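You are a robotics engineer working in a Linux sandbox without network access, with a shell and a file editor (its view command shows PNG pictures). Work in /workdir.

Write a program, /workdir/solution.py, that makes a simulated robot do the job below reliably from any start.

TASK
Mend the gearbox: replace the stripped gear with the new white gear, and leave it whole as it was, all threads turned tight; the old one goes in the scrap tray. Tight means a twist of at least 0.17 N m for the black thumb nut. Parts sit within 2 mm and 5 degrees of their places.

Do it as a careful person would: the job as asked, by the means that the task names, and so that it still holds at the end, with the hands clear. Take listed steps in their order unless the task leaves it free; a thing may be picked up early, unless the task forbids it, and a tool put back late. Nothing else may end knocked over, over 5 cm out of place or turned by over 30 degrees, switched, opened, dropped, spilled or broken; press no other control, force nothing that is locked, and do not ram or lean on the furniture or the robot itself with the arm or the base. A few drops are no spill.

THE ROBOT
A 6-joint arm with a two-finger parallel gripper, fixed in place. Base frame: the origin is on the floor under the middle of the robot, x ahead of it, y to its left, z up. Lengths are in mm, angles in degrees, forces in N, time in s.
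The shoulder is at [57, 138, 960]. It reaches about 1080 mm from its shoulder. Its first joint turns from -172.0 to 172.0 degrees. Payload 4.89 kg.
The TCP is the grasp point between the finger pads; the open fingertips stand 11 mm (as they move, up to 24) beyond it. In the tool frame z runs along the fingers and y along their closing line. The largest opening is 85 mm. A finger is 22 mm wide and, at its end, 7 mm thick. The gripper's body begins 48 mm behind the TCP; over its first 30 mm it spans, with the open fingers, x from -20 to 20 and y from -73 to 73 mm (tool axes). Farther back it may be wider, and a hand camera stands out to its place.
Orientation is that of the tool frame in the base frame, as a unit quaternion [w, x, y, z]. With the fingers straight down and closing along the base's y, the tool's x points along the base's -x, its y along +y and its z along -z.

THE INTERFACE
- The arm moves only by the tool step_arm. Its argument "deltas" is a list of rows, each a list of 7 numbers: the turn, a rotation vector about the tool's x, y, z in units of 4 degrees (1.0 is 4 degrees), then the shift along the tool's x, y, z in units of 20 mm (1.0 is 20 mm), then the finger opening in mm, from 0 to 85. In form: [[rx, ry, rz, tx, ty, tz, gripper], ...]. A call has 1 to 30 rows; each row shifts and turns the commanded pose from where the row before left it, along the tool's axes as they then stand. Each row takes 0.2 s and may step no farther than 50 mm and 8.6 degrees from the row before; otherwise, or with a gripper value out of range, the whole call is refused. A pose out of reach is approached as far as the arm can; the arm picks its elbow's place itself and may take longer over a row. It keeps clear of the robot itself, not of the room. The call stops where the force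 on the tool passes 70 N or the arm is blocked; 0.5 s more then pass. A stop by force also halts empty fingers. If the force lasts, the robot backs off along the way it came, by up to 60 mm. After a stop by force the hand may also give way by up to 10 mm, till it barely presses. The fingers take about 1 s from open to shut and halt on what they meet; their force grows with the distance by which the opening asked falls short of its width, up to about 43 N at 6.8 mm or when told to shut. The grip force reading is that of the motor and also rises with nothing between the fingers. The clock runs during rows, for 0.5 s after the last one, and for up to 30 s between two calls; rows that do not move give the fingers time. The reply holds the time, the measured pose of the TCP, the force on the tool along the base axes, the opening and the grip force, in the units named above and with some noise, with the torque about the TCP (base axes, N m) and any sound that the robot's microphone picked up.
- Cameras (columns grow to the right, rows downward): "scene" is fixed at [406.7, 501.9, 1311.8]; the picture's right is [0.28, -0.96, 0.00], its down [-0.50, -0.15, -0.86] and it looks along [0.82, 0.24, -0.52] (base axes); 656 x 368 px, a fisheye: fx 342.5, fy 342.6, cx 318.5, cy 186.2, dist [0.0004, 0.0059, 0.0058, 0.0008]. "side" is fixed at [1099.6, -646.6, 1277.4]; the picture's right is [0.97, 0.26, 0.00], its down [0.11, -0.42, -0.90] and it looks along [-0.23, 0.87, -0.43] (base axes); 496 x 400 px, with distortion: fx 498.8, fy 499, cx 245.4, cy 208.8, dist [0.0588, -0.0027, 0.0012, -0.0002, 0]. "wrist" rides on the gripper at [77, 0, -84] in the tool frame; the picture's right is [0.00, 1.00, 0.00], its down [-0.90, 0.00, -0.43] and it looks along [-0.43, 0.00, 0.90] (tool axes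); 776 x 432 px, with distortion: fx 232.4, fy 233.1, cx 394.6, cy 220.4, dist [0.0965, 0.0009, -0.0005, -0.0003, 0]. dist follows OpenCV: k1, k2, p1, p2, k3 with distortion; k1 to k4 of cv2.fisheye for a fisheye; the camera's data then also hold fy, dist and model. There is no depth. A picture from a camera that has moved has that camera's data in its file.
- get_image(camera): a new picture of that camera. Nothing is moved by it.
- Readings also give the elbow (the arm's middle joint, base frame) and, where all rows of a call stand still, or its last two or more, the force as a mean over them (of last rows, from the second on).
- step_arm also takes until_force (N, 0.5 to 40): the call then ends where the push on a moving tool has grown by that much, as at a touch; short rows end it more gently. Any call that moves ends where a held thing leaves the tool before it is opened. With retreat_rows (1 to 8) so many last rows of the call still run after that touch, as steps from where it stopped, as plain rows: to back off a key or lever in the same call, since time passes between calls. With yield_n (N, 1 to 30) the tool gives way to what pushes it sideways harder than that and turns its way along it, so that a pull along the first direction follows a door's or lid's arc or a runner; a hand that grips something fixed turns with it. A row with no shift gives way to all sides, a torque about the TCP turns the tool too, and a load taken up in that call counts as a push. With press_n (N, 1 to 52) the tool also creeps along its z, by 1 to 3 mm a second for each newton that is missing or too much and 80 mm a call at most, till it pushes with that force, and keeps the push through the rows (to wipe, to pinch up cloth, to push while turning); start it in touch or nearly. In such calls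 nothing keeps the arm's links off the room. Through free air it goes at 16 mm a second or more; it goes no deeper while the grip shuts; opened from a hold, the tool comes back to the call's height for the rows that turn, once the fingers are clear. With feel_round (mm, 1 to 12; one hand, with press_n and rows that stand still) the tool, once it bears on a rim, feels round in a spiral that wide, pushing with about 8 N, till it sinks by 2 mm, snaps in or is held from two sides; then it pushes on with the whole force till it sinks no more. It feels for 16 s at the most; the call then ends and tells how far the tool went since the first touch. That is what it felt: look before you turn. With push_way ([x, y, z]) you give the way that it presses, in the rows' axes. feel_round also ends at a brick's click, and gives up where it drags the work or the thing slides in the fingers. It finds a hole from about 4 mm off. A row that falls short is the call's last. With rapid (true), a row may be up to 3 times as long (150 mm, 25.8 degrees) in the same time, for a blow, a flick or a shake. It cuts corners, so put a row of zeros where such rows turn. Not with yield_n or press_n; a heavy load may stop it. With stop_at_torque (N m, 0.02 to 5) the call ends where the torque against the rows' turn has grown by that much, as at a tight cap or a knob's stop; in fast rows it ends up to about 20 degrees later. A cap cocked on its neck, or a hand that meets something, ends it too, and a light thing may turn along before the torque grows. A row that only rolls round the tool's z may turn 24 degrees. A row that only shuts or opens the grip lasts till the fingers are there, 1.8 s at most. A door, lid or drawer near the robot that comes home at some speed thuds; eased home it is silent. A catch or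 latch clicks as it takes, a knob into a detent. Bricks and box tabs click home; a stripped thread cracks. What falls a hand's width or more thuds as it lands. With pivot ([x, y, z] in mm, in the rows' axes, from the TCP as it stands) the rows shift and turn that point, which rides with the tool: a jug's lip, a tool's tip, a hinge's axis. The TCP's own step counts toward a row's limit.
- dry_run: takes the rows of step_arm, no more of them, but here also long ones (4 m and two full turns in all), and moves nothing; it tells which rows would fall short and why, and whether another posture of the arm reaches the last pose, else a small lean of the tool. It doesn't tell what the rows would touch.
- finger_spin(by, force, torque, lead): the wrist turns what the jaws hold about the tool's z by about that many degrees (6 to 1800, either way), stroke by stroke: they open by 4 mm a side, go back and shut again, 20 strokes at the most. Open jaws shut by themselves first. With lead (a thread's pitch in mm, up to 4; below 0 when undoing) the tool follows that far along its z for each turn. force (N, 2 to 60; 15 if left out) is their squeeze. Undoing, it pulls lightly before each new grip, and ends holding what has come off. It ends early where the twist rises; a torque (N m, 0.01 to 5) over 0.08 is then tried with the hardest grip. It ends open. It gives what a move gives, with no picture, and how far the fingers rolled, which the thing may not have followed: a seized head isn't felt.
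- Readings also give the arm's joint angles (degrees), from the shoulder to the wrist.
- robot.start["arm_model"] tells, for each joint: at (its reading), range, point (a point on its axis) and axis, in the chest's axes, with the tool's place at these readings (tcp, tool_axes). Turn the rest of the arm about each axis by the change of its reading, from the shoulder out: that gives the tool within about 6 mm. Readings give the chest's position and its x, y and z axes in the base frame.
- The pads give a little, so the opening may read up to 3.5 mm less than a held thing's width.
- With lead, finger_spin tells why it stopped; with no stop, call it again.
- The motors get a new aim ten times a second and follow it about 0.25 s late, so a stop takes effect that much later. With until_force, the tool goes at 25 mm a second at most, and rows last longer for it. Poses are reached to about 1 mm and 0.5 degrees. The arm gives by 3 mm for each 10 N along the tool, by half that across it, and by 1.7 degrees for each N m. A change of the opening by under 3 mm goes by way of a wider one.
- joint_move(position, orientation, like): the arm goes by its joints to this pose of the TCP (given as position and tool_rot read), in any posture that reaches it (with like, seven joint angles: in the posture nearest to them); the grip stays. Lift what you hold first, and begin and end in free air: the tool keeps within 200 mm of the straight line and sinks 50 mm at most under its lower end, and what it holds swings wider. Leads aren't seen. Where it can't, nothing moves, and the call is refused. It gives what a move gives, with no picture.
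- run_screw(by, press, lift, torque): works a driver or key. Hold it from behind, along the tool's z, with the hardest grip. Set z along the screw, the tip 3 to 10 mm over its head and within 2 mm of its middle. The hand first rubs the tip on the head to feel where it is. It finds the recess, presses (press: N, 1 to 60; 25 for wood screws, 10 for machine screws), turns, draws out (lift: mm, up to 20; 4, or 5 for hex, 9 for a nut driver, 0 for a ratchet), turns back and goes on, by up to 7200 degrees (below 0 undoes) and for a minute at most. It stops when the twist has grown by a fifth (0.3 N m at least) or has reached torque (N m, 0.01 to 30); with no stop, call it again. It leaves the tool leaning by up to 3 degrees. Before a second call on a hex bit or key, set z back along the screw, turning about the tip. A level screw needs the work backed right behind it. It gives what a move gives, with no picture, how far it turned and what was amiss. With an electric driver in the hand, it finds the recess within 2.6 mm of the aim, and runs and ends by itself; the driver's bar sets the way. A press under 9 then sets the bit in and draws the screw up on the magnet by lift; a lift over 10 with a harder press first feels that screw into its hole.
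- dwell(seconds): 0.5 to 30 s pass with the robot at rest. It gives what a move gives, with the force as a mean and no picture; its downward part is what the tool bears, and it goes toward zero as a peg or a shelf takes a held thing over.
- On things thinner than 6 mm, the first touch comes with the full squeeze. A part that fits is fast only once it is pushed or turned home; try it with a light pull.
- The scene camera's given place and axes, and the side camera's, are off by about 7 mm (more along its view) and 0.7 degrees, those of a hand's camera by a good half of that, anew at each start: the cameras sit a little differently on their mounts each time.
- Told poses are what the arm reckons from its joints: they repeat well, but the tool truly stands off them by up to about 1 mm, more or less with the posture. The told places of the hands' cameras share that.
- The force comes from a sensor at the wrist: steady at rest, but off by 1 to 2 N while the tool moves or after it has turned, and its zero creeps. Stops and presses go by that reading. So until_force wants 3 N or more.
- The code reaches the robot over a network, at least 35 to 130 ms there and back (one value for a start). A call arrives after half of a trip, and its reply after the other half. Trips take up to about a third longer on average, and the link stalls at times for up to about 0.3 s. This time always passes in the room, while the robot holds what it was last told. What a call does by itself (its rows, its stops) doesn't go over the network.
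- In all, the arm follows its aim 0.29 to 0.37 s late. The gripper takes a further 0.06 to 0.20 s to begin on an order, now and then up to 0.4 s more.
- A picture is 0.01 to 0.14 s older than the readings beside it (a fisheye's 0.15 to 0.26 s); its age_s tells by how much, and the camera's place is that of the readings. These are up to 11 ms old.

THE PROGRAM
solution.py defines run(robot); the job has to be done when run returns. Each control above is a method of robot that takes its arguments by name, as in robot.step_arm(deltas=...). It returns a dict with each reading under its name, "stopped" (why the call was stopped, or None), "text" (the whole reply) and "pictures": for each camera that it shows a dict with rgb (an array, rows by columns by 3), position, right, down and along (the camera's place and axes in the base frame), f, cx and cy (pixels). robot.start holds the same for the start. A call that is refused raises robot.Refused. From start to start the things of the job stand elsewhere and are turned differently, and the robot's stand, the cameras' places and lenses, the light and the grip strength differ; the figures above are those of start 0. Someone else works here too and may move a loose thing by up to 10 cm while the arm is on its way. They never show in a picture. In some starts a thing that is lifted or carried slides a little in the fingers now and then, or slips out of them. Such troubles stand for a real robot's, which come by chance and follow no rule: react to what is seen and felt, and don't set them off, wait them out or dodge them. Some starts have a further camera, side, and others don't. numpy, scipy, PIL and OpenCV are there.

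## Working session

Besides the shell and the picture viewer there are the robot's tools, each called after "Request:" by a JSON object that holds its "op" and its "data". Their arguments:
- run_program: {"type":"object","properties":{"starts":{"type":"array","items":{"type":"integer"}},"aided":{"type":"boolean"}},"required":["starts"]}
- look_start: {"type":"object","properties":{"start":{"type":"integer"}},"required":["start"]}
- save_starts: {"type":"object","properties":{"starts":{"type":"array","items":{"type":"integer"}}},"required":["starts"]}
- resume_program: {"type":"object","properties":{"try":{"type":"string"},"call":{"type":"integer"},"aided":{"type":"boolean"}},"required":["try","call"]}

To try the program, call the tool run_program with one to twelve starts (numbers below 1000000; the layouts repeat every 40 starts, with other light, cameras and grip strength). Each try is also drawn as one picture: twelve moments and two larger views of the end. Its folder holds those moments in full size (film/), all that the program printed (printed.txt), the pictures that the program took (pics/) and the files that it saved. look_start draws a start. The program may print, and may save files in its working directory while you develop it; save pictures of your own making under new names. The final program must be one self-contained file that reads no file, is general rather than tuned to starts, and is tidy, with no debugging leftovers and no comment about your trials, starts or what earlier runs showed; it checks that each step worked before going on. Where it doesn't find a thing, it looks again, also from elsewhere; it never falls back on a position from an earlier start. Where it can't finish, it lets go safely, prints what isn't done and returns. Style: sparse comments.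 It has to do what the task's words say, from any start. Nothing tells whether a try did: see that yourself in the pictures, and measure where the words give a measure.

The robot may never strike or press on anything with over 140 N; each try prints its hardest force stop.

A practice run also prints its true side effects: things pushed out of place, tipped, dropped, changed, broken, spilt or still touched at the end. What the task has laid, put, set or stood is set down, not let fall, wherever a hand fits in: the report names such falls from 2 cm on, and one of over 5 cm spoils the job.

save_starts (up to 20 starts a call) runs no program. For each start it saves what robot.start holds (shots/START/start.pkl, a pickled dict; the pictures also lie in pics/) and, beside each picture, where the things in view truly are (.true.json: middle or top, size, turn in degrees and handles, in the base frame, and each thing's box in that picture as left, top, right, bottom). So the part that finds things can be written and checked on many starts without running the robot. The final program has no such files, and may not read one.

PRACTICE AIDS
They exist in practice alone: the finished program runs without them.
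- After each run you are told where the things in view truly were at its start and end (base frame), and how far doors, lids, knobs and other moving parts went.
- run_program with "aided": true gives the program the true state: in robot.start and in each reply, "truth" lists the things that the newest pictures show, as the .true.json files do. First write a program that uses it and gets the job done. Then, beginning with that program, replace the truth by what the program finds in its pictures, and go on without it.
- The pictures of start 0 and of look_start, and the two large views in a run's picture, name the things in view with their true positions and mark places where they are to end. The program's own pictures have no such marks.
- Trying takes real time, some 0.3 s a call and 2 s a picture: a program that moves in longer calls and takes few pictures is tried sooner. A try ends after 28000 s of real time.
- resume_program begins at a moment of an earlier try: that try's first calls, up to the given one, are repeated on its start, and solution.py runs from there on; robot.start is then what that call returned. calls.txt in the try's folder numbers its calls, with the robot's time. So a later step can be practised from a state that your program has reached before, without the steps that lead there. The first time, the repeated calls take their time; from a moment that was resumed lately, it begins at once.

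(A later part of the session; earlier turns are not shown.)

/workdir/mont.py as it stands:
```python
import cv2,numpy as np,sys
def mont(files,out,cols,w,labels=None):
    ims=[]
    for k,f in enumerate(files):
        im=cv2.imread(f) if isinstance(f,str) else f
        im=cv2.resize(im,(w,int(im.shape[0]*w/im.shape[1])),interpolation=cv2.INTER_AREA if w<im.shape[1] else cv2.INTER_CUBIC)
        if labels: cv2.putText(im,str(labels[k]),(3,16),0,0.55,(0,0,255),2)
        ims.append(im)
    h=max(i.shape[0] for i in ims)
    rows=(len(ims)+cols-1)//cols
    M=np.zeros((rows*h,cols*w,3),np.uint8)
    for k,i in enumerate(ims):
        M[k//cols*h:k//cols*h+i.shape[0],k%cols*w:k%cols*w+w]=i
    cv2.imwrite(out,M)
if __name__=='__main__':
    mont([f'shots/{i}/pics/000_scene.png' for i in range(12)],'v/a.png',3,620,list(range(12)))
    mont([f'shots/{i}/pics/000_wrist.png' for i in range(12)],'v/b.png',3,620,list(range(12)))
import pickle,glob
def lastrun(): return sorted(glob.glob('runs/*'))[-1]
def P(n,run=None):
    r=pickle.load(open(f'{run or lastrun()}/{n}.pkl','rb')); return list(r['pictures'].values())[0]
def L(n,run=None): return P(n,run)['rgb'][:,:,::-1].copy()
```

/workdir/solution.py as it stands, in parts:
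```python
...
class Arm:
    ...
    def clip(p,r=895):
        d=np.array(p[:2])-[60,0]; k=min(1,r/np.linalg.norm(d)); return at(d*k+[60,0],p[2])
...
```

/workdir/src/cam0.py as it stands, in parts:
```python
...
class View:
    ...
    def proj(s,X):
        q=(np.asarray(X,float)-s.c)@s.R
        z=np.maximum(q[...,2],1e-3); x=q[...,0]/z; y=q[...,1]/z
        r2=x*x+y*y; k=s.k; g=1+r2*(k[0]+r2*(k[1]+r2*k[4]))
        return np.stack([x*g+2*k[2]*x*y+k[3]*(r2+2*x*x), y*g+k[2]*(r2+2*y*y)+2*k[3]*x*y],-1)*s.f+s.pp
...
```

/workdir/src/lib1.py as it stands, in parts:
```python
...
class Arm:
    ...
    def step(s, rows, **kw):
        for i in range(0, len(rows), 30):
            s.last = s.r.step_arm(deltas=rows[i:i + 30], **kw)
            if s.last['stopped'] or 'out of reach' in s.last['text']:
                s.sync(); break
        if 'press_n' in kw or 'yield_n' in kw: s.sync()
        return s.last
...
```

View /workdir/v/a.png

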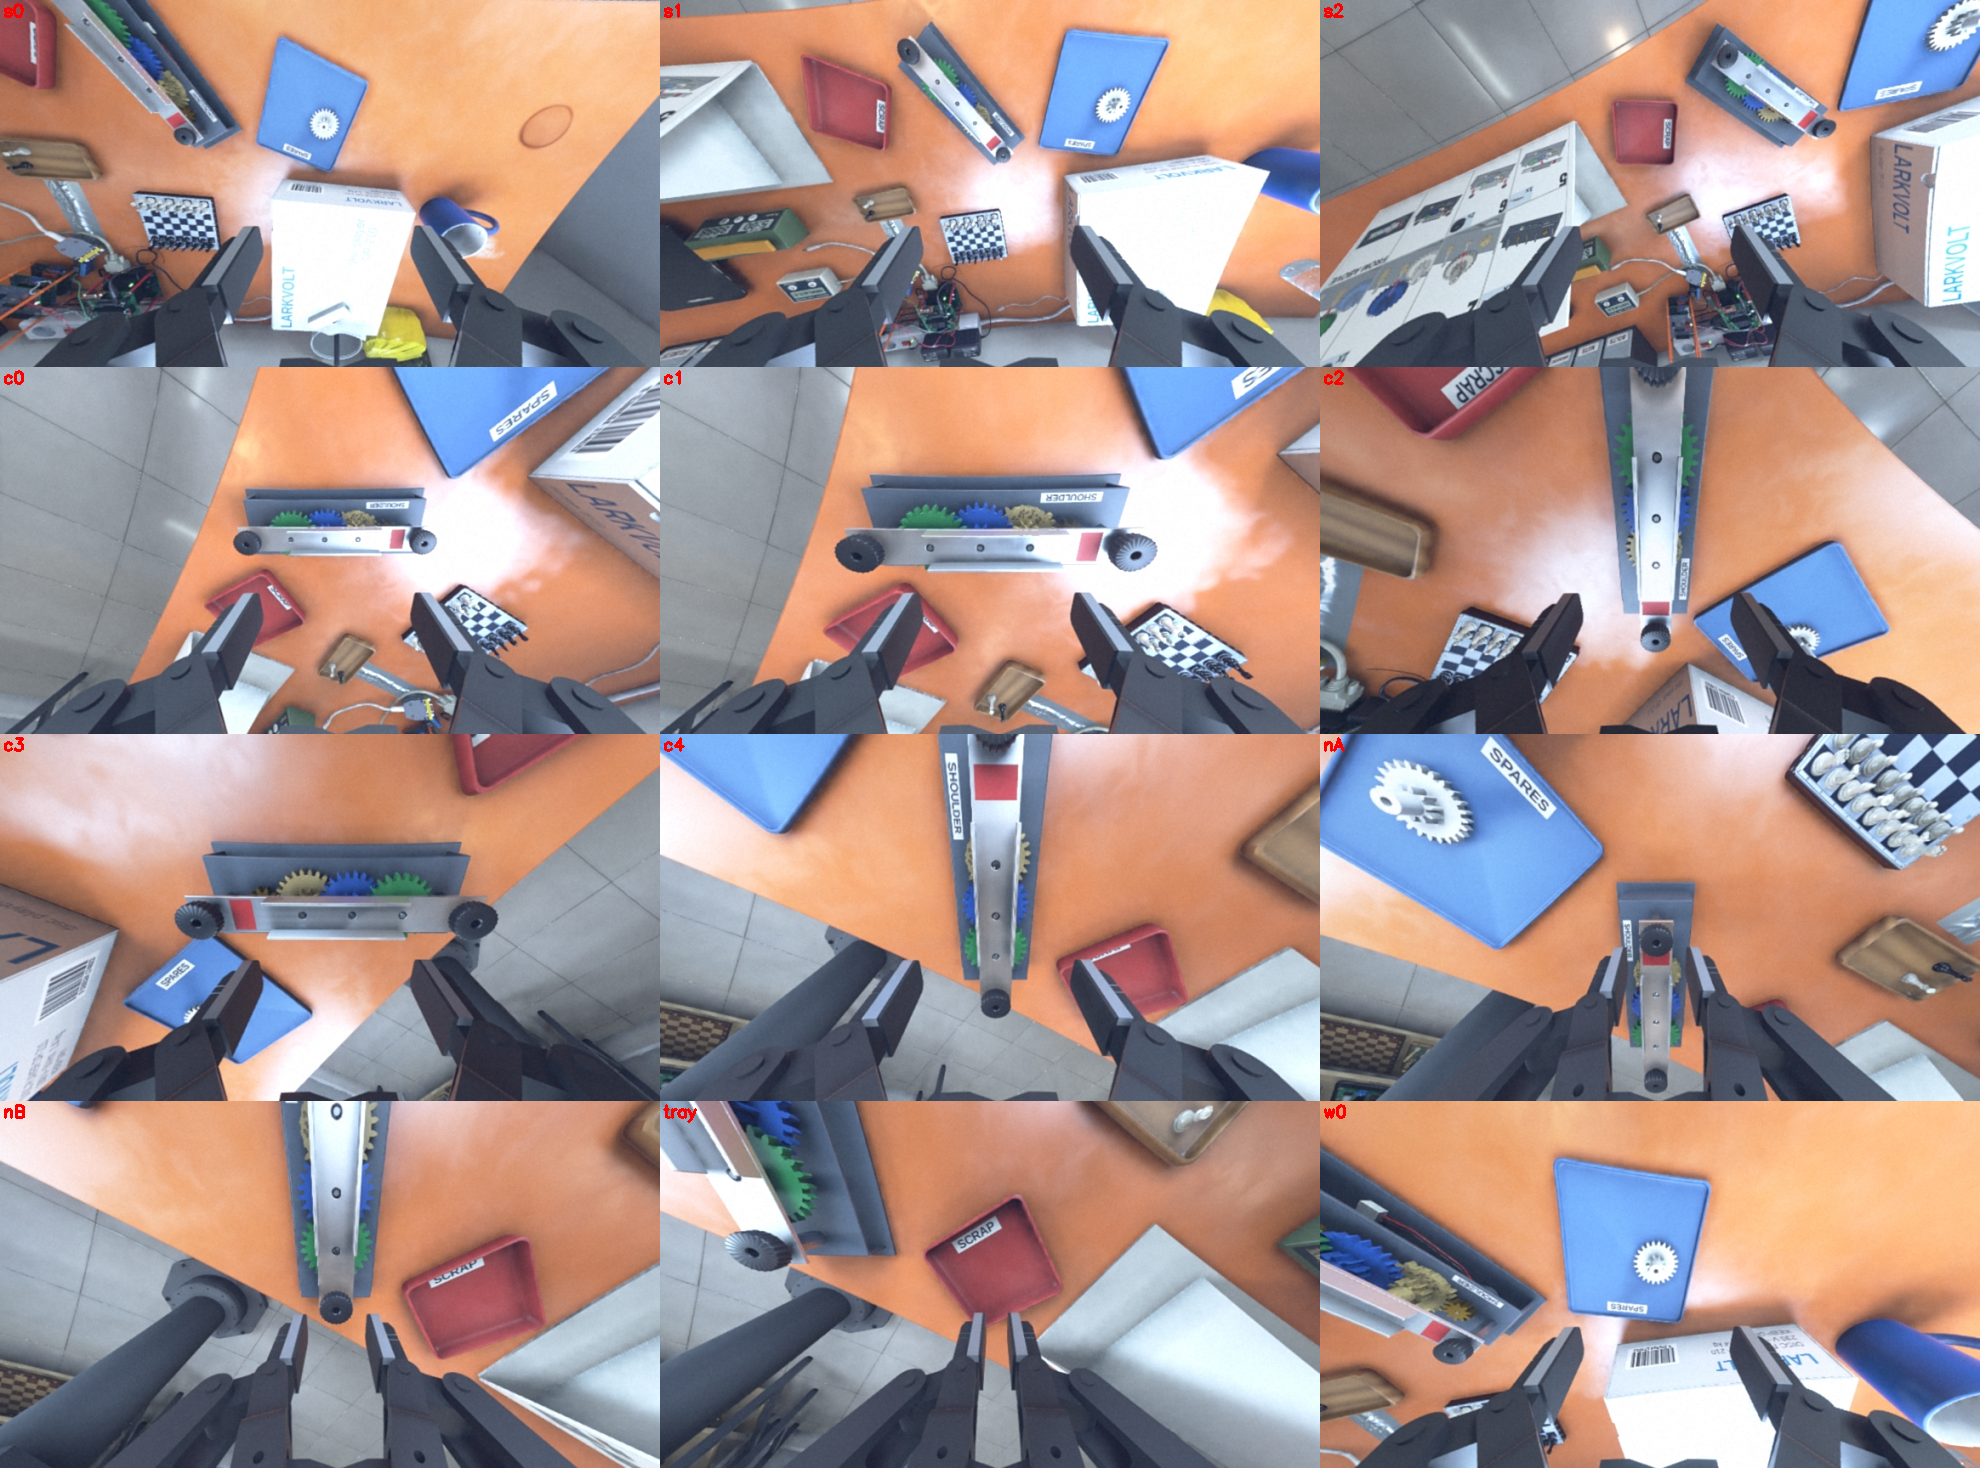

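```bash
cd /workdir && python -c "
from mont import *
ims=[];lab=[]
for s in (4,5,10,11,14,16,21):
    for k in ('s0','s1','s2'):
        ims.append(L(k,'runs/014_start%d'%s)); lab.append('%d %s'%(s,k))
mont(ims[:12],'v/a.png',3,660,lab[:12])
ims=[];lab=[]
for s in (4,5,10,11,14,16,21,6):
    for k in ('c1',):
        ims.append(L(k,'runs/014_start%d'%s)[60:320,130:660]); lab.append('%d %s'%(s,k))
mont(ims,'v/b.png',2,1000,lab)
"
```

```text
(no output)
```

View /workdir/v/a.png

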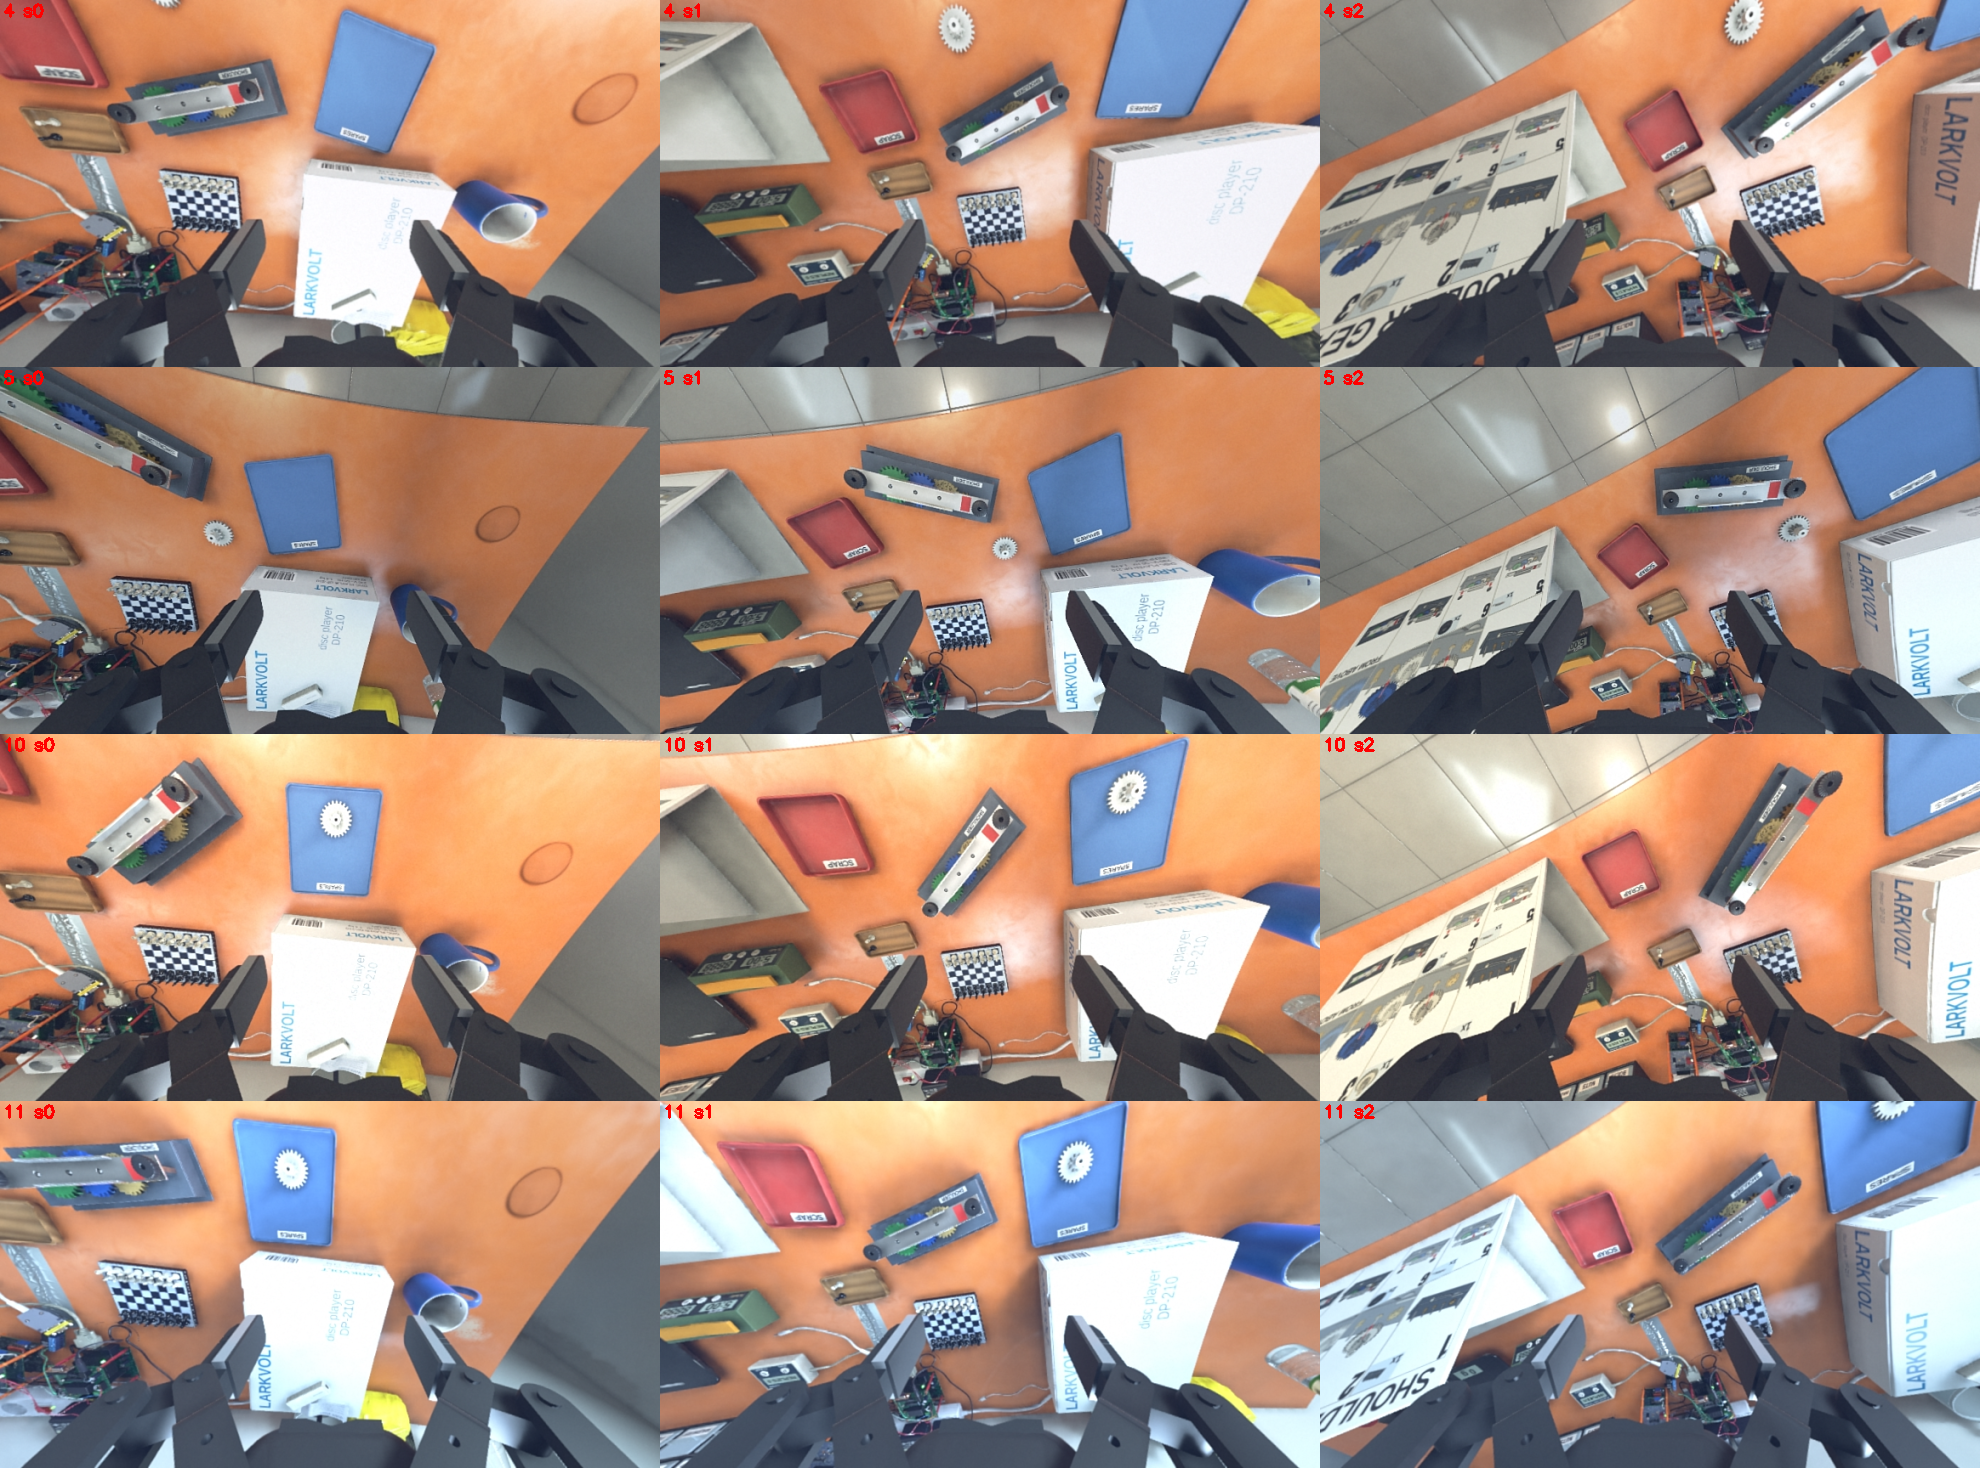

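View /workdir/v/b.png

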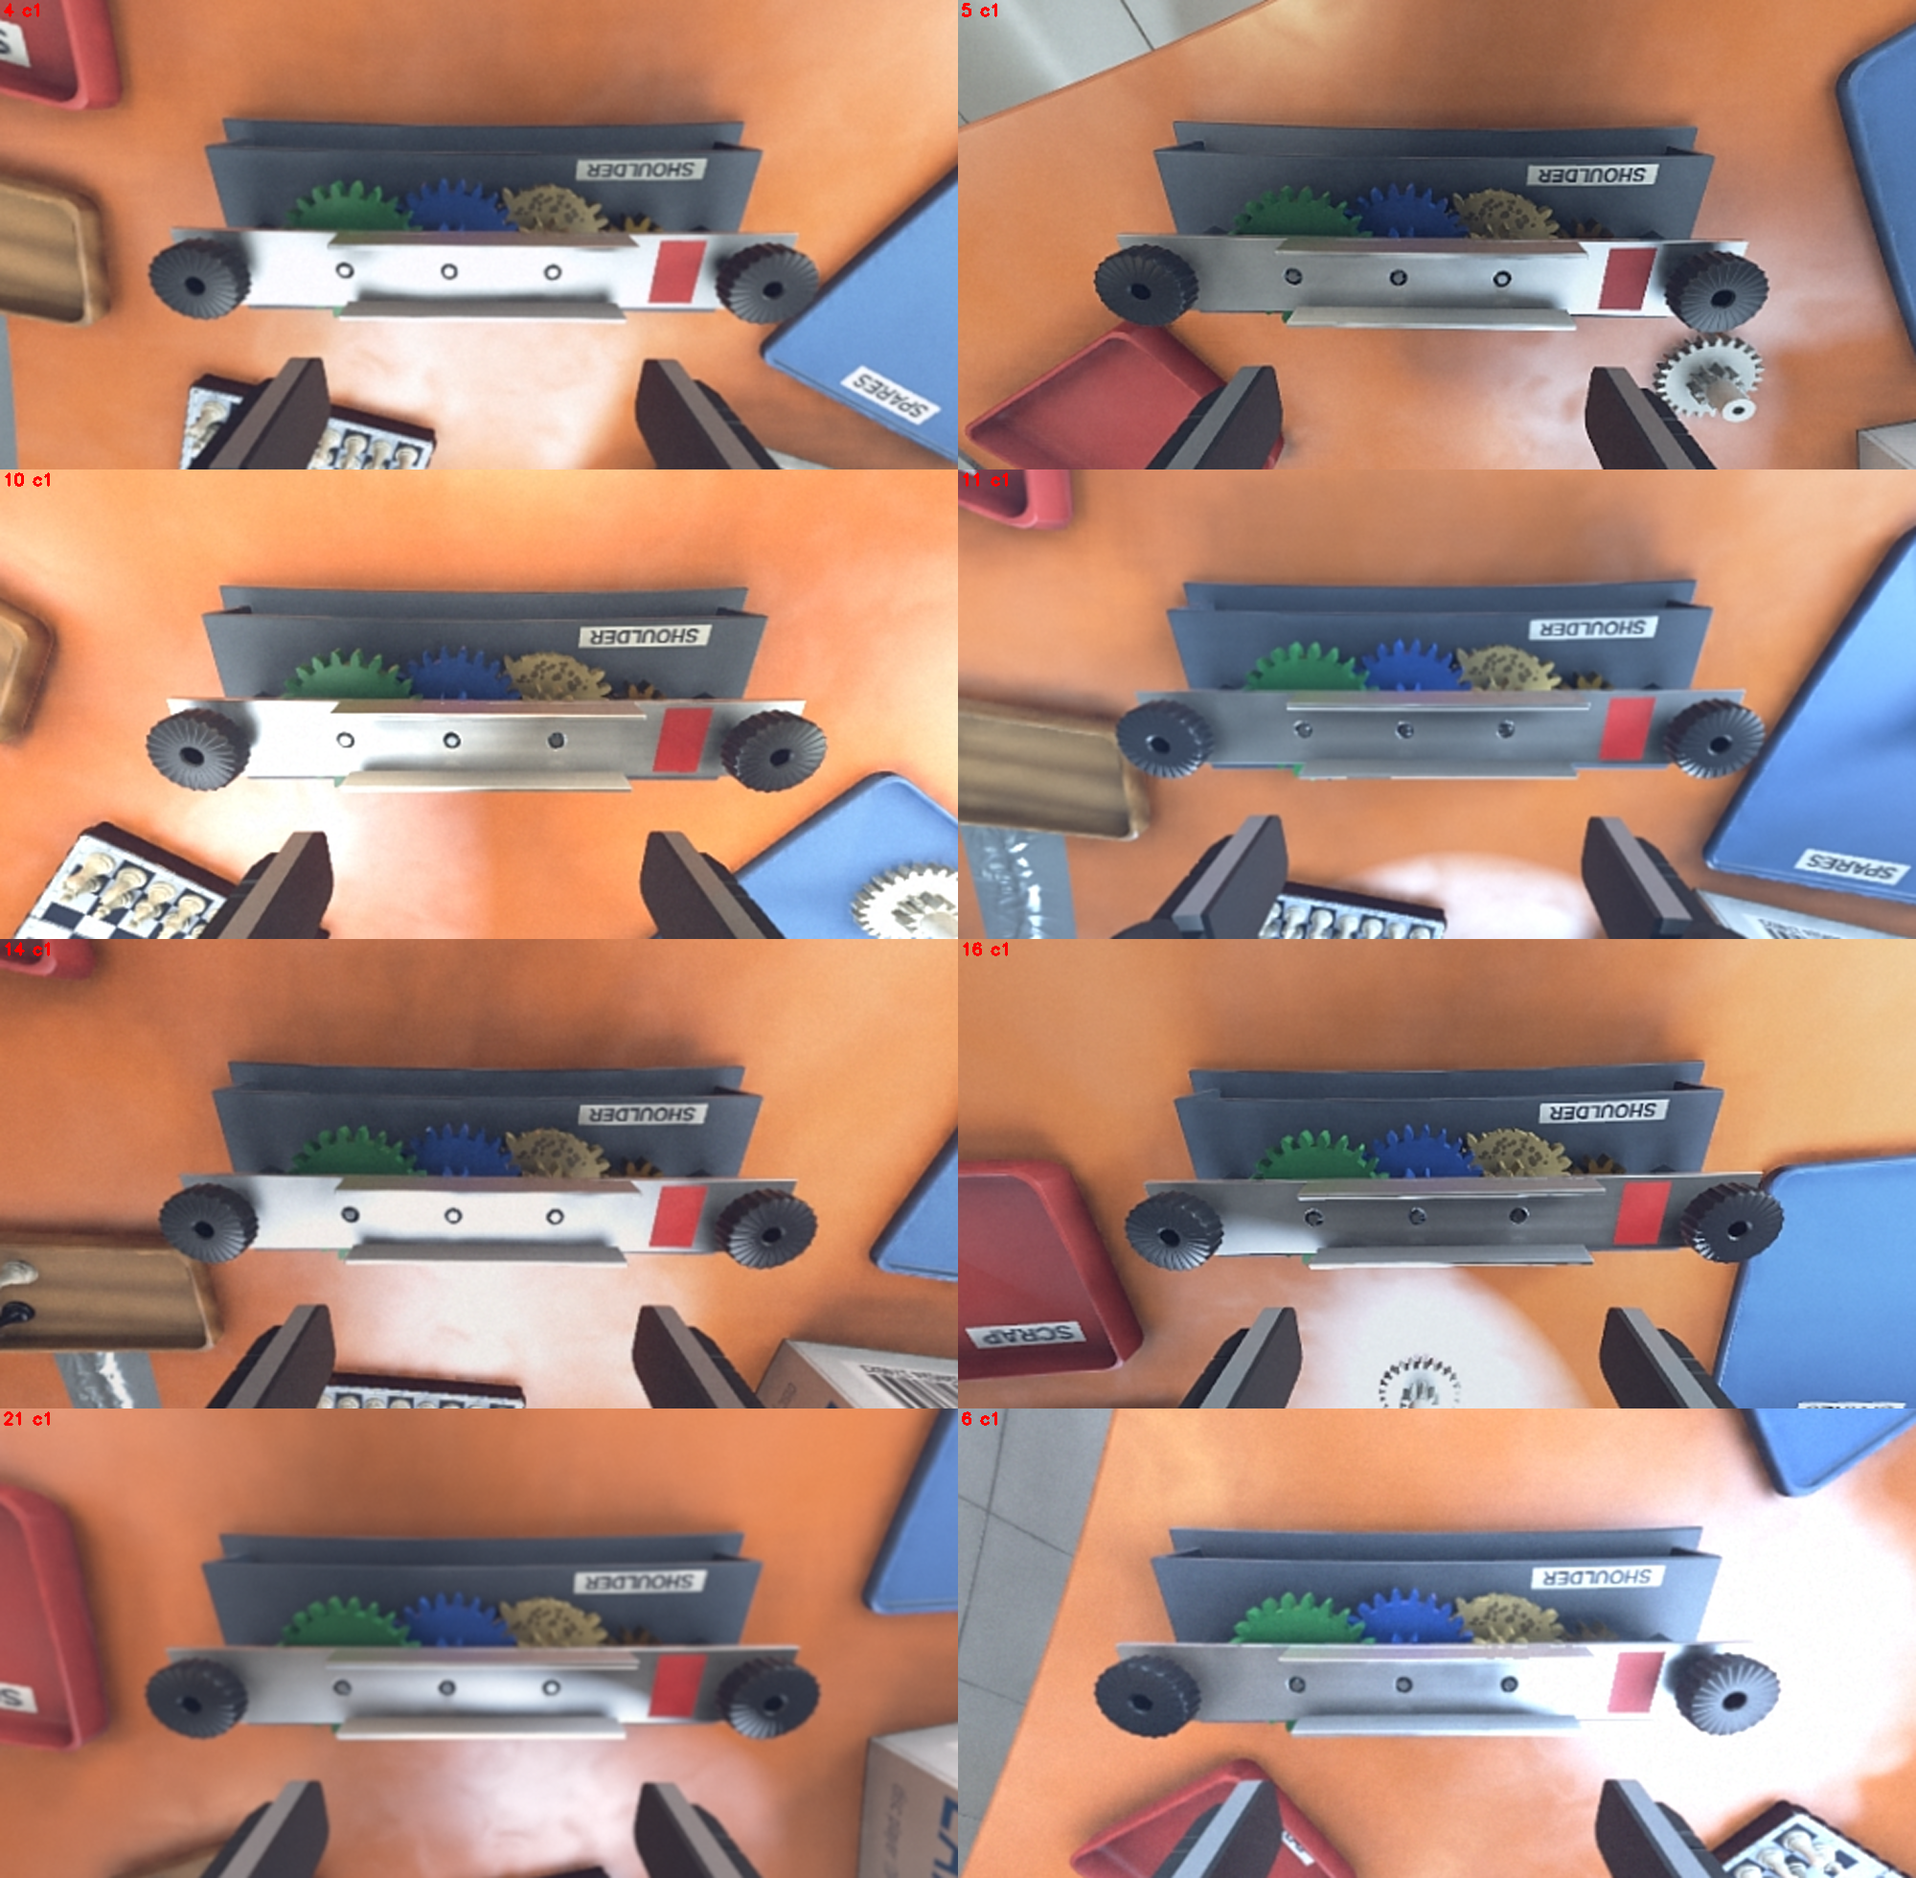

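```bash
cd /workdir && ls runs/010_start0/*.pkl runs/011_start0/*.pkl | xargs -n1 basename | tr '\n' ' '; python -c "
from mont import *
a='runs/010_start0';b='runs/011_start0'
l=[('nonuts',a),('nocover_top',a),('empty_top',a),('empty_side',a),('white_held',b),('white_over',b),('blue_over',b),('green_over',b),('cover_over',b),('nutA_over',b),('nutA_at',b),('green_at',b)]
mont([L(k,r)[:,130:660] for k,r in l],'v/a.png',3,660,[k for k,r in l])
"
```

```text
blue_810.pkl blue_860.pkl blue_at.pkl blue_grip.pkl blue_low.pkl blue_over.pkl blue_set.pkl blue_up.pkl cover_810.pkl cover_860.pkl cover_at.pkl cover_grip.pkl cover_low.pkl cover_over.pkl cover_set.pkl cover_up.pkl empty.pkl empty_side.pkl empty_side2.pkl empty_top.pkl green_810.pkl green_860.pkl green_at.pkl green_grip.pkl green_low.pkl green_over.pkl green_set.pkl green_up.pkl nocover_top.pkl nonuts.pkl nutB_810.pkl nutB_860.pkl nutB_low.pkl nutB_set.pkl old_810.pkl old_860.pkl old_at.pkl old_grip.pkl old_low.pkl old_over.pkl old_set.pkl old_top.pkl old_up.pkl blue_at.pkl blue_held.pkl blue_in.pkl blue_over.pkl cover_856.pkl cover_at.pkl cover_held.pkl cover_in.pkl cover_over.pkl green_at.pkl green_held.pkl green_in.pkl green_over.pkl nutA_at.pkl nutA_held.pkl nutA_over.pkl white_866.pkl white_at.pkl white_held.pkl white_in.pkl white_mis.pkl white_over.pkl 
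```

View /workdir/v/a.png

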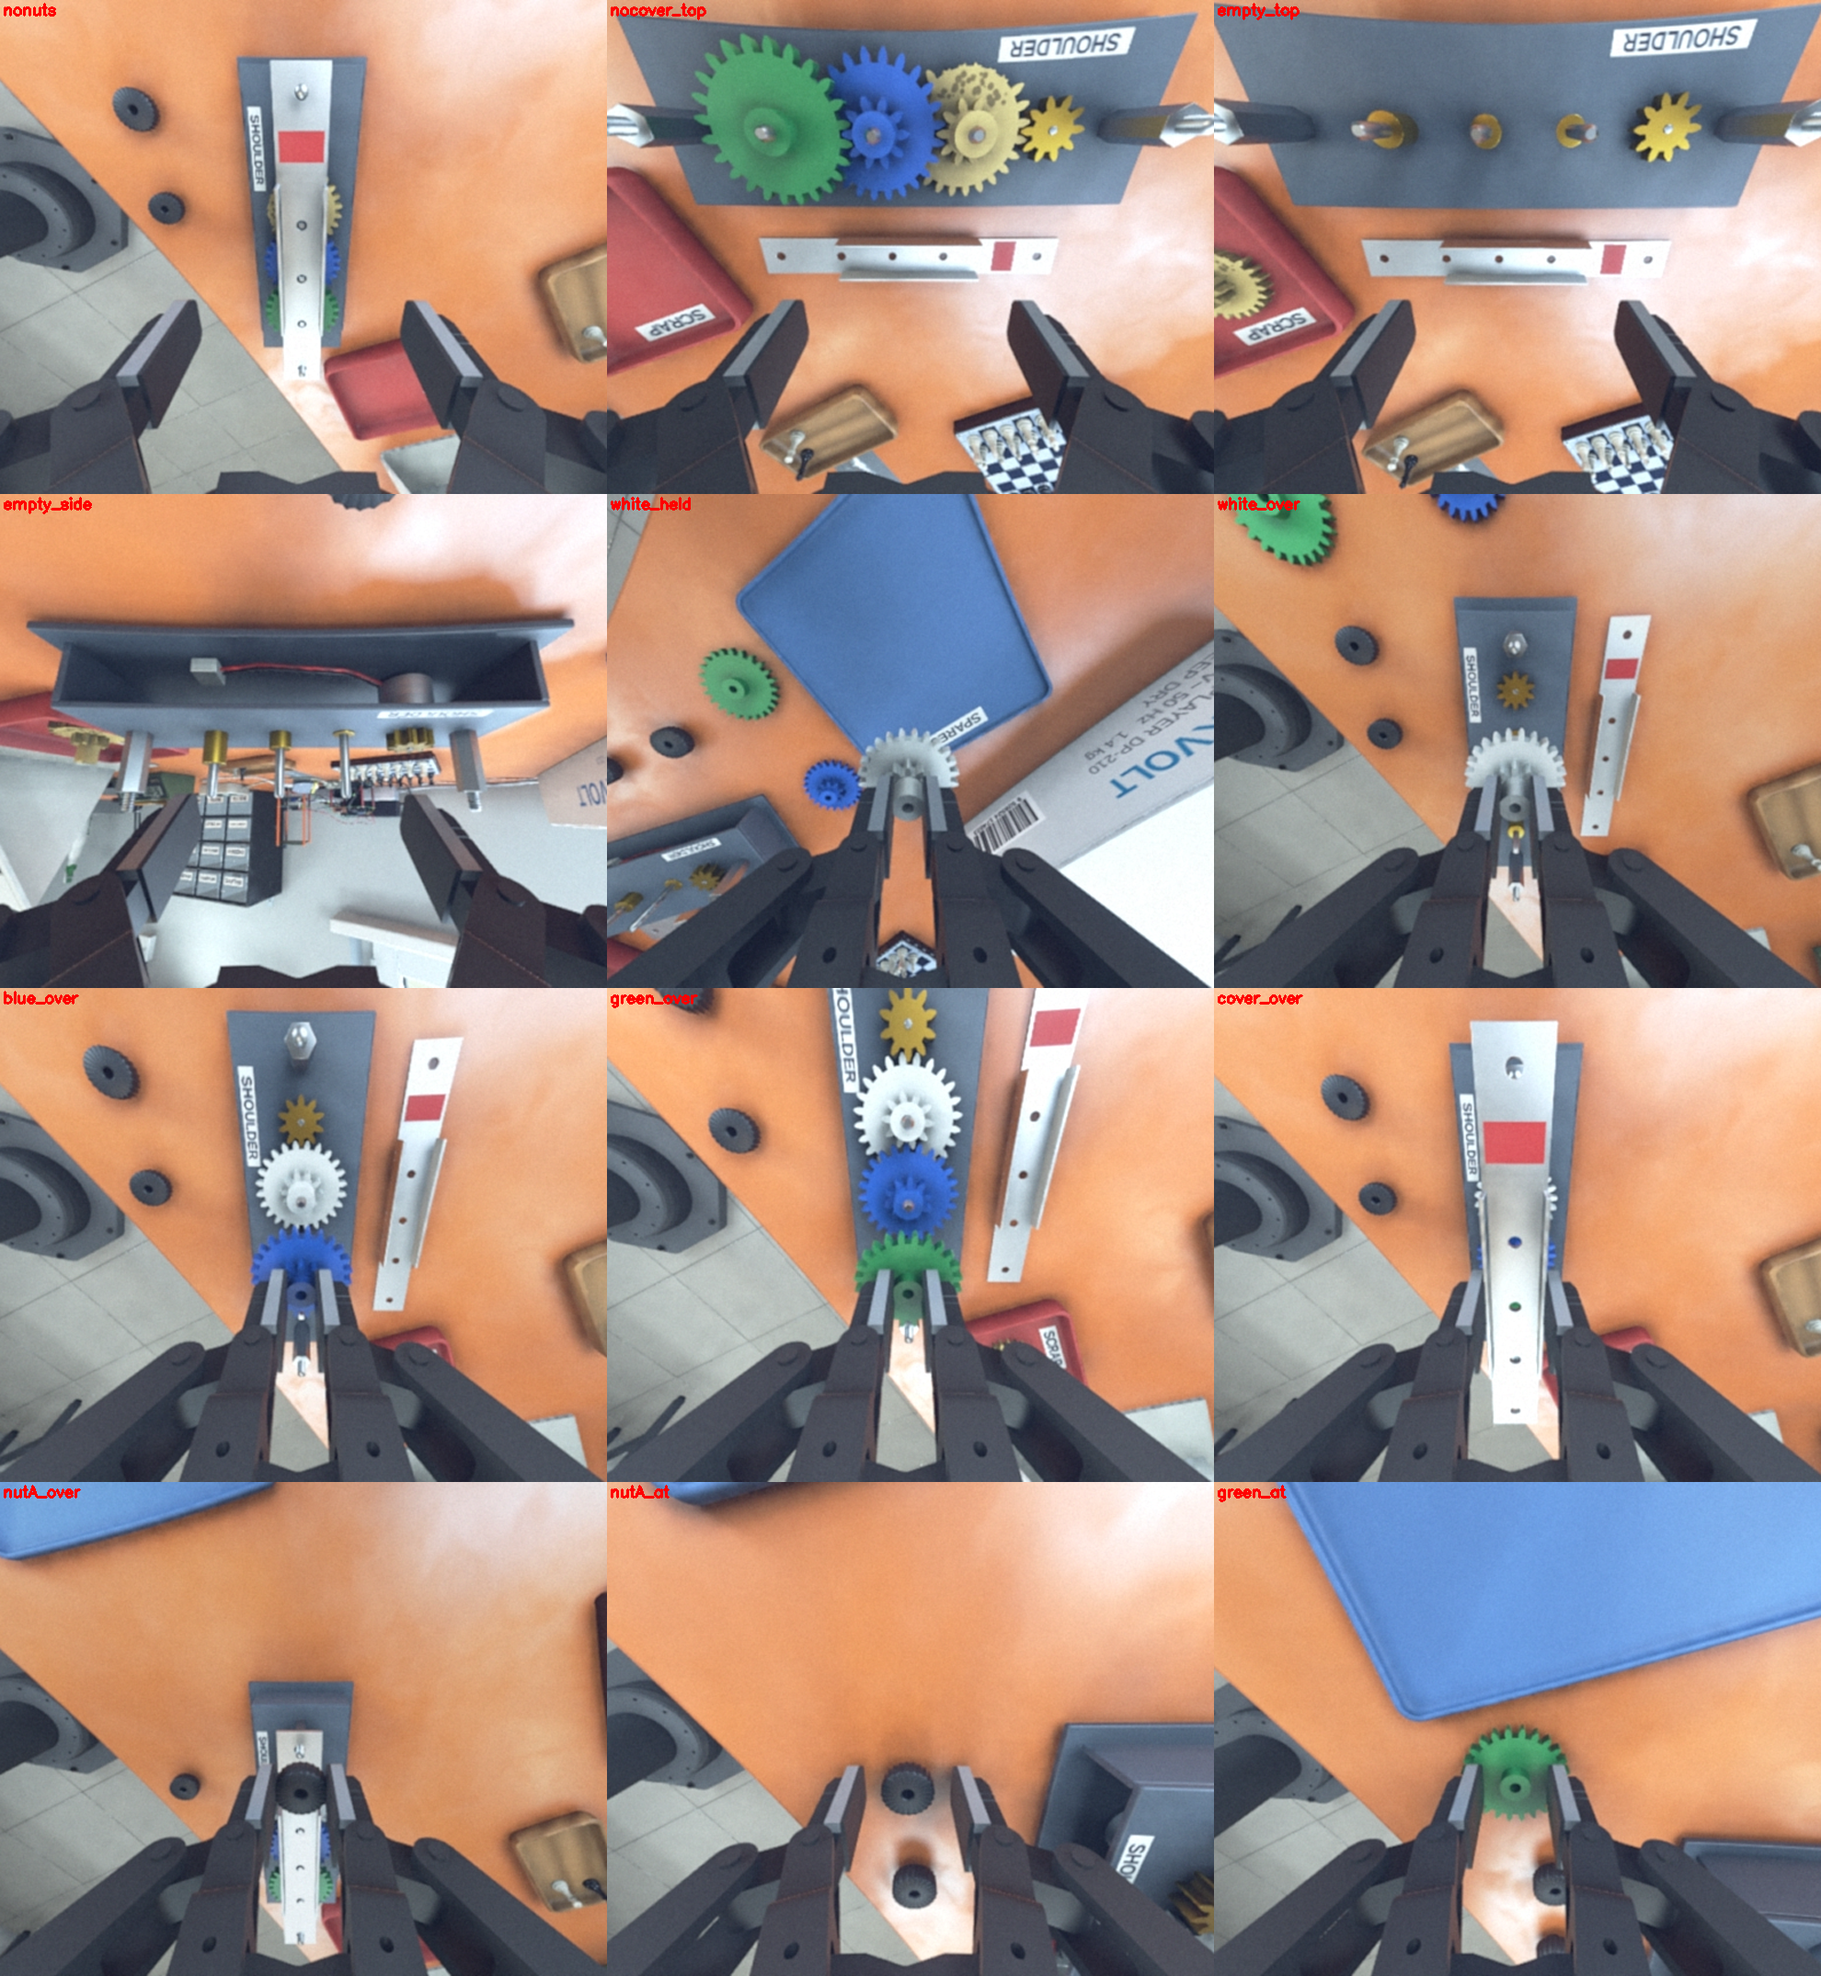

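```bash
cd /workdir
cat > src/ba.py <<'E'
import numpy as np, cv2, pickle, sys
from scipy.optimize import least_squares
from scipy.spatial.transform import Rotation as Rot
sys.path.insert(0,'/workdir')
from src.cam0 import View
def quat_R(q): return Rot.from_quat([q[1],q[2],q[3],q[0]]).as_matrix()
def Rz(a):
    c,s=np.cos(np.radians(a)),np.sin(np.radians(a)); return np.array([[c,-s,0],[s,c,0],[0,0,1]])
def rect(u0,u1,v0,v1,z,step=3,m=1.5):
    P=[];N=[]
    us=np.linspace(0,1,step[0]); vs=np.linspace(0,1,step[1])
    for t in us:
        u=u0+m+(u1-u0-2*m)*t; P+=[(u,v0,z),(u,v1,z)]; N+=[(0,-1,0),(0,1,0)]
    for t in vs:
        v=v0+m+(v1-v0-2*m)*t; P+=[(u0,v,z),(u1,v,z)]; N+=[(-1,0,0),(1,0,0)]
    return np.array(P,float),np.array(N,float)
def circ(u,v,z,r,n=16):
    a=np.arange(n)*2*np.pi/n; N=np.c_[np.cos(a),np.sin(a),0*a]; return N*r+[u,v,z],N
G0=dict(bl=108,bw=40,bz=754,dl=102.5,dw=33.5,dz=785,lu0=-84,lu1=-35,lv0=-33,lv1=-26,ru0=-72,ru1=-58,rv=11.5,s0=-23.6,s1=11.2,s2=46,hr=2.75,nr=2.5,nu=85,nz=833,cl=96,cw=13,rz=820,lz=785)
def model(g,cam):
    out=[]
    P,N=rect(-g['bl'],g['bl'],-g['bw'],g['bw'],g['bz'],(30,14)); near=((cam-P)*N).sum(1)>0; P[near,2]=750; out.append(('base',P,N,1,np.ones(len(P),bool)))
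    P,N=rect(-g['dl'],g['dl'],-g['dw'],g['dw'],g['dz'],(30,14)); near=((cam-P)*N).sum(1)>0
    Q=cam+(P+2*N-cam)*((cam[2]-754)/(cam[2]-785)); ok=(abs(Q[:,0])>112)|(abs(Q[:,1])>44)
    out.append(('deck',P,N,1,~near&ok))
    P,N=rect(g['lu0'],g['lu1'],g['lv0'],g['lv1'],g['lz'],(16,5)); out.append(('label',P,N,-1,np.ones(len(P),bool)))
    P,N=rect(g['ru0'],g['ru1'],-g['rv'],g['rv'],g['rz'],(6,10)); out.append(('red',P,N,2,np.ones(len(P),bool)))
    P,N=rect(-g['cl'],g['cl'],-g['cw'],g['cw'],820,(30,6)); near=((cam-P)*N).sum(1)>0; out.append(('cover',P,N,0,~near&(abs(P[:,0])>50)&((P[:,0]>-55)|(P[:,0]<-75))))
    for k in ('s0','s1','s2'):
        P,N=circ(g[k],0,820,g['hr']); out.append((k,P,N,1,np.ones(len(P),bool)))
    for k in (-1,1):
        P,N=circ(k*g['nu'],0,g['nz'],g['nr']); out.append(('nut',P,N,1,np.ones(len(P),bool)))
    return out
BOX=[((-103,-34,754),(103,34,784)),((-50,-26,787),(72,26,809)),((-96,-13,817),(96,13,819)),((-47,11,820),(47,13.5,831.5)),((-47,-13.5,820),(47,-11,831.5)),((-97,-12,820),(-73,12,832)),((73,-12,820),(97,12,832)),((-91,-6,785),(-79,6,817)),((79,-6,785),(91,6,817))]
def blocked(P,cam,boxes):
    d=cam-P; d[abs(d)<1e-9]=1e-9; hit=np.zeros(len(P),bool)
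    for lo,hi in boxes:
        a=(np.array(lo)-P)/d; b=(np.array(hi)-P)/d
        t0=np.minimum(a,b).max(1); t1=np.maximum(a,b).min(1); hit|=(t1>np.maximum(t0,0))&(t0<1)
    return hit
def hits(v,X,Nw,sign,reach):
    a=v.proj(X); t=v.proj(X+0.1*np.cross([0,0,1],Nw))-a; n=np.c_[t[:,1],-t[:,0]]; n/=np.linalg.norm(n,axis=1)[:,None]+1e-12
    n*=np.sign(((v.proj(X+0.1*Nw)-a)*n).sum(1))[:,None]
    s=np.arange(-reach-1,reach+1.01,0.25)
    m=(a[:,None]+s[None,:,None]*n[:,None]).astype(np.float32)
    im=cv2.remap(v.img,m[...,0],m[...,1],cv2.INTER_CUBIC)
    g=im[:,6:]-im[:,:-6]; s=s[3:-3]
    lum=g.sum(2)/np.sqrt(3); mag=np.linalg.norm(g,axis=2); red=(g[...,1]-g[...,0])
    e=np.where(sign[:,None]==0,mag,np.where(sign[:,None]==2,red,lum*sign[:,None]))
    k=e[:,1:-1].argmax(1)+1; i=np.arange(len(k)); l,c,r=e[i,k-1],e[i,k],e[i,k+1]
    off=s[k]+0.25*np.clip(0.5*(l-r)/np.minimum(l-2*c+r,-1e-6),-1,1)
    ok=(c>=l)&(c>=r)&(c>7)&(a[:,0]>8)&(a[:,0]<768)&(a[:,1]>8)&(a[:,1]<250+170*(abs(a[:,0]-390)<70))
    return a+off[:,None]*n,n,ok,c
def load(run,names):
    out=[]
    for n in names:
        r=pickle.load(open(f'{run}/{n}.pkl','rb')); out.append(r)
    return out
def mk(r,m):
    v=View(r['pictures']['wrist'],np.radians(m[:3]),m[3:]); return v
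def obs(r,m,pose,g,reach):
    v=mk(r,m); v.img=cv2.GaussianBlur(v.rgb.astype(np.float32),(0,0),0.6)
    R=Rz(pose[2]); o=np.array([pose[0],pose[1],0]); cam=(v.c-o)@R
    M=model(g,cam); P=np.vstack([x[1] for x in M]); N=np.vstack([x[2] for x in M]); sg=np.concatenate([[x[3]]*len(x[1]) for x in M]); use=np.concatenate([x[4] for x in M]); nm=np.concatenate([[x[0]]*len(x[1]) for x in M])
    use&=~blocked(P+1.5*N,cam,BOX)&~blocked(P-1.5*N+[0,0,4]*(P[:,2:]==750),cam,BOX)
    q,n,ok,c=hits(v,P@R.T+o,N@R.T,sg,reach)
    return dict(cam=cam,q=q,n=n,ok=ok&use,nm=nm,c=c)
def res(r,m,pose,g,ob):
    v=mk(r,m); P=np.vstack([x[1] for x in model(g,ob['cam'])]); k=ob['ok']
    return ((v.proj(P[k]@Rz(pose[2]).T+[pose[0],pose[1],0])-ob['q'][k])*ob['n'][k]).sum(1)
if __name__=='__main__':
    S=(4,5,6,10,11,14,16,21); D={s:load('runs/014_start%d'%s,['c0','c1','c2','c3','c4']) for s in S}
    X={}
    g=dict(G0)
    for s in S:
        t=[t for t in D[s][0]['truth'] if t['name']=='gearbox frame'][0]; X[s]=np.array([0,0,0,0,0,0,*t['centre'][:2],t['yaw']],float)
    T={s:X[s][6:].copy() for s in S}
    keys=[k for k in g if k not in ('nu',)]
    for it,reach in enumerate((9,6,4,2.5,2,1.5,1.5,1.5,1.5,1.5)):
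        O={}
        for s in S:
            O[s]=[obs(r,X[s][:6],X[s][6:],g,reach) for r in D[s]]
            if reach>5:
                for o in O[s]: o['ok']&=np.isin(o['nm'],['base','deck','red'])
            f=lambda x:np.concatenate([res(r,x[:6],x[6:],g,o) for r,o in zip(D[s],O[s])]+[x[:3]/0.5*0.3,x[3:6]/4*0.3])
            X[s]=least_squares(f,X[s],loss='cauchy',f_scale=reach/5).x
        if it>=3:
            f=lambda y:np.concatenate([res(r,X[s][:6],X[s][6:],{**g,**dict(zip(keys,y))},o) for s in S for r,o in zip(D[s],O[s])])
            y=least_squares(f,[g[k] for k in keys],loss='cauchy',f_scale=0.4,max_nfev=6).x; g.update(zip(keys,y))
    print({k:round(float(v),2) for k,v in g.items()})
    for s in S:
        e=np.concatenate([res(r,X[s][:6],X[s][6:],g,o) for r,o in zip(D[s],O[s])]); nm=np.concatenate([o['nm'][o['ok']] for o in O[s]])
        print(s,X[s][:6].round(2),(X[s][6:]-T[s]).round(2),len(e),' '.join('%s %.2f'%(k,np.median(abs(e[nm==k]))) for k in np.unique(nm)))
    pickle.dump((X,g),open('v/ba.pkl','wb'))
    from mont import mont
    ims=[]
    for r,o in zip(D[6][1:],O[6][1:]):
        im=cv2.resize(r['pictures']['wrist']['rgb'][:,:,::-1],None,fx=3,fy=3,interpolation=cv2.INTER_CUBIC)
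        e=res(r,X[6][:6],X[6][6:],g,o)
        for q,n,d in zip(o['q'][o['ok']],o['n'][o['ok']],e):
            cv2.circle(im,tuple(((q+n*d)*3+1).round().astype(int)),2,(0,255,0) if abs(d)<0.5 else (255,0,255),-1)
        ims.append(im[:1050,500:1850])
    mont(ims,'v/a.png',2,1000)
E
time python src/ba.py
```

```text
{'bl': 78.08, 'bw': 39.92, 'bz': 830.64, 'dl': 100.79, 'dw': 33.16, 'dz': 786.44, 'lu0': -83.13, 'lu1': -51.74, 'lv0': -31.28, 'lv1': -26.86, 'ru0': -71.66, 'ru1': -57.62, 'rv': 11.26, 's0': -24.19, 's1': 10.97, 's2': 46.12, 'hr': 2.91, 'nr': 2.46, 'nu': 85.0, 'nz': 834.38, 'cl': 109.53, 'cw': 13.36, 'rz': 820.44, 'lz': 785.97}
4 [-0.05  0.1  -0.26 -1.32  2.97 -1.17] [ 1.53 -0.28 -0.14] 765 base 0.55 cover 0.17 deck 0.23 label 0.20 nut 0.50 red 0.21 s0 0.24 s1 0.20 s2 0.20
5 [-0.24 -0.21 -0.38  1.46 -0.34 -1.47] [ 0.15 -1.56 -0.05] 791 base 0.52 cover 0.34 deck 0.23 label 0.17 nut 0.59 red 0.18 s0 0.18 s1 0.19 s2 0.26
6 [-0.81  0.09  0.21 -0.46 -1.5   1.3 ] [-1.35 -0.36 -0.19] 770 base 0.58 cover 0.19 deck 0.23 label 0.24 nut 0.56 red 0.32 s0 0.26 s1 0.23 s2 0.32
10 [-0.46  0.49 -0.49 -3.22  1.01 -0.26] [0.25 0.9  0.25] 765 base 0.38 cover 0.28 deck 0.28 label 0.28 nut 0.46 red 0.22 s0 0.16 s1 0.18 s2 0.19
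11 [-0.64 -0.52 -0.1   1.79  4.16 -6.09] [ 0.63 -0.89  0.03] 772 base 0.37 cover 0.42 deck 0.22 label 0.20 nut 0.45 red 0.27 s0 0.19 s1 0.24 s2 0.38
14 [-0.6  -0.02 -0.33 -1.34 -1.16 -3.86] [-0.35  1.06 -0.01] 779 base 0.47 cover 0.36 deck 0.36 label 0.20 nut 0.42 red 0.16 s0 0.20 s1 0.17 s2 0.24
16 [-0.26  0.17 -0.24 -4.16 -0.92 -4.26] [0.24 0.57 0.75] 789 base 0.51 cover 0.35 deck 0.44 label 0.22 nut 0.58 red 0.15 s0 0.22 s1 0.24 s2 0.21
21 [ 0.   -0.11 -0.53 -0.41 -0.83 -1.51] [-1.28 -0.79  0.78] 756 base 0.46 cover 0.33 deck 0.45 label 0.27 nut 0.72 red 0.24 s0 0.28 s1 0.20 s2 0.28
real	0m43.063s
user	0m42.477s
sys	0m1.259s
```

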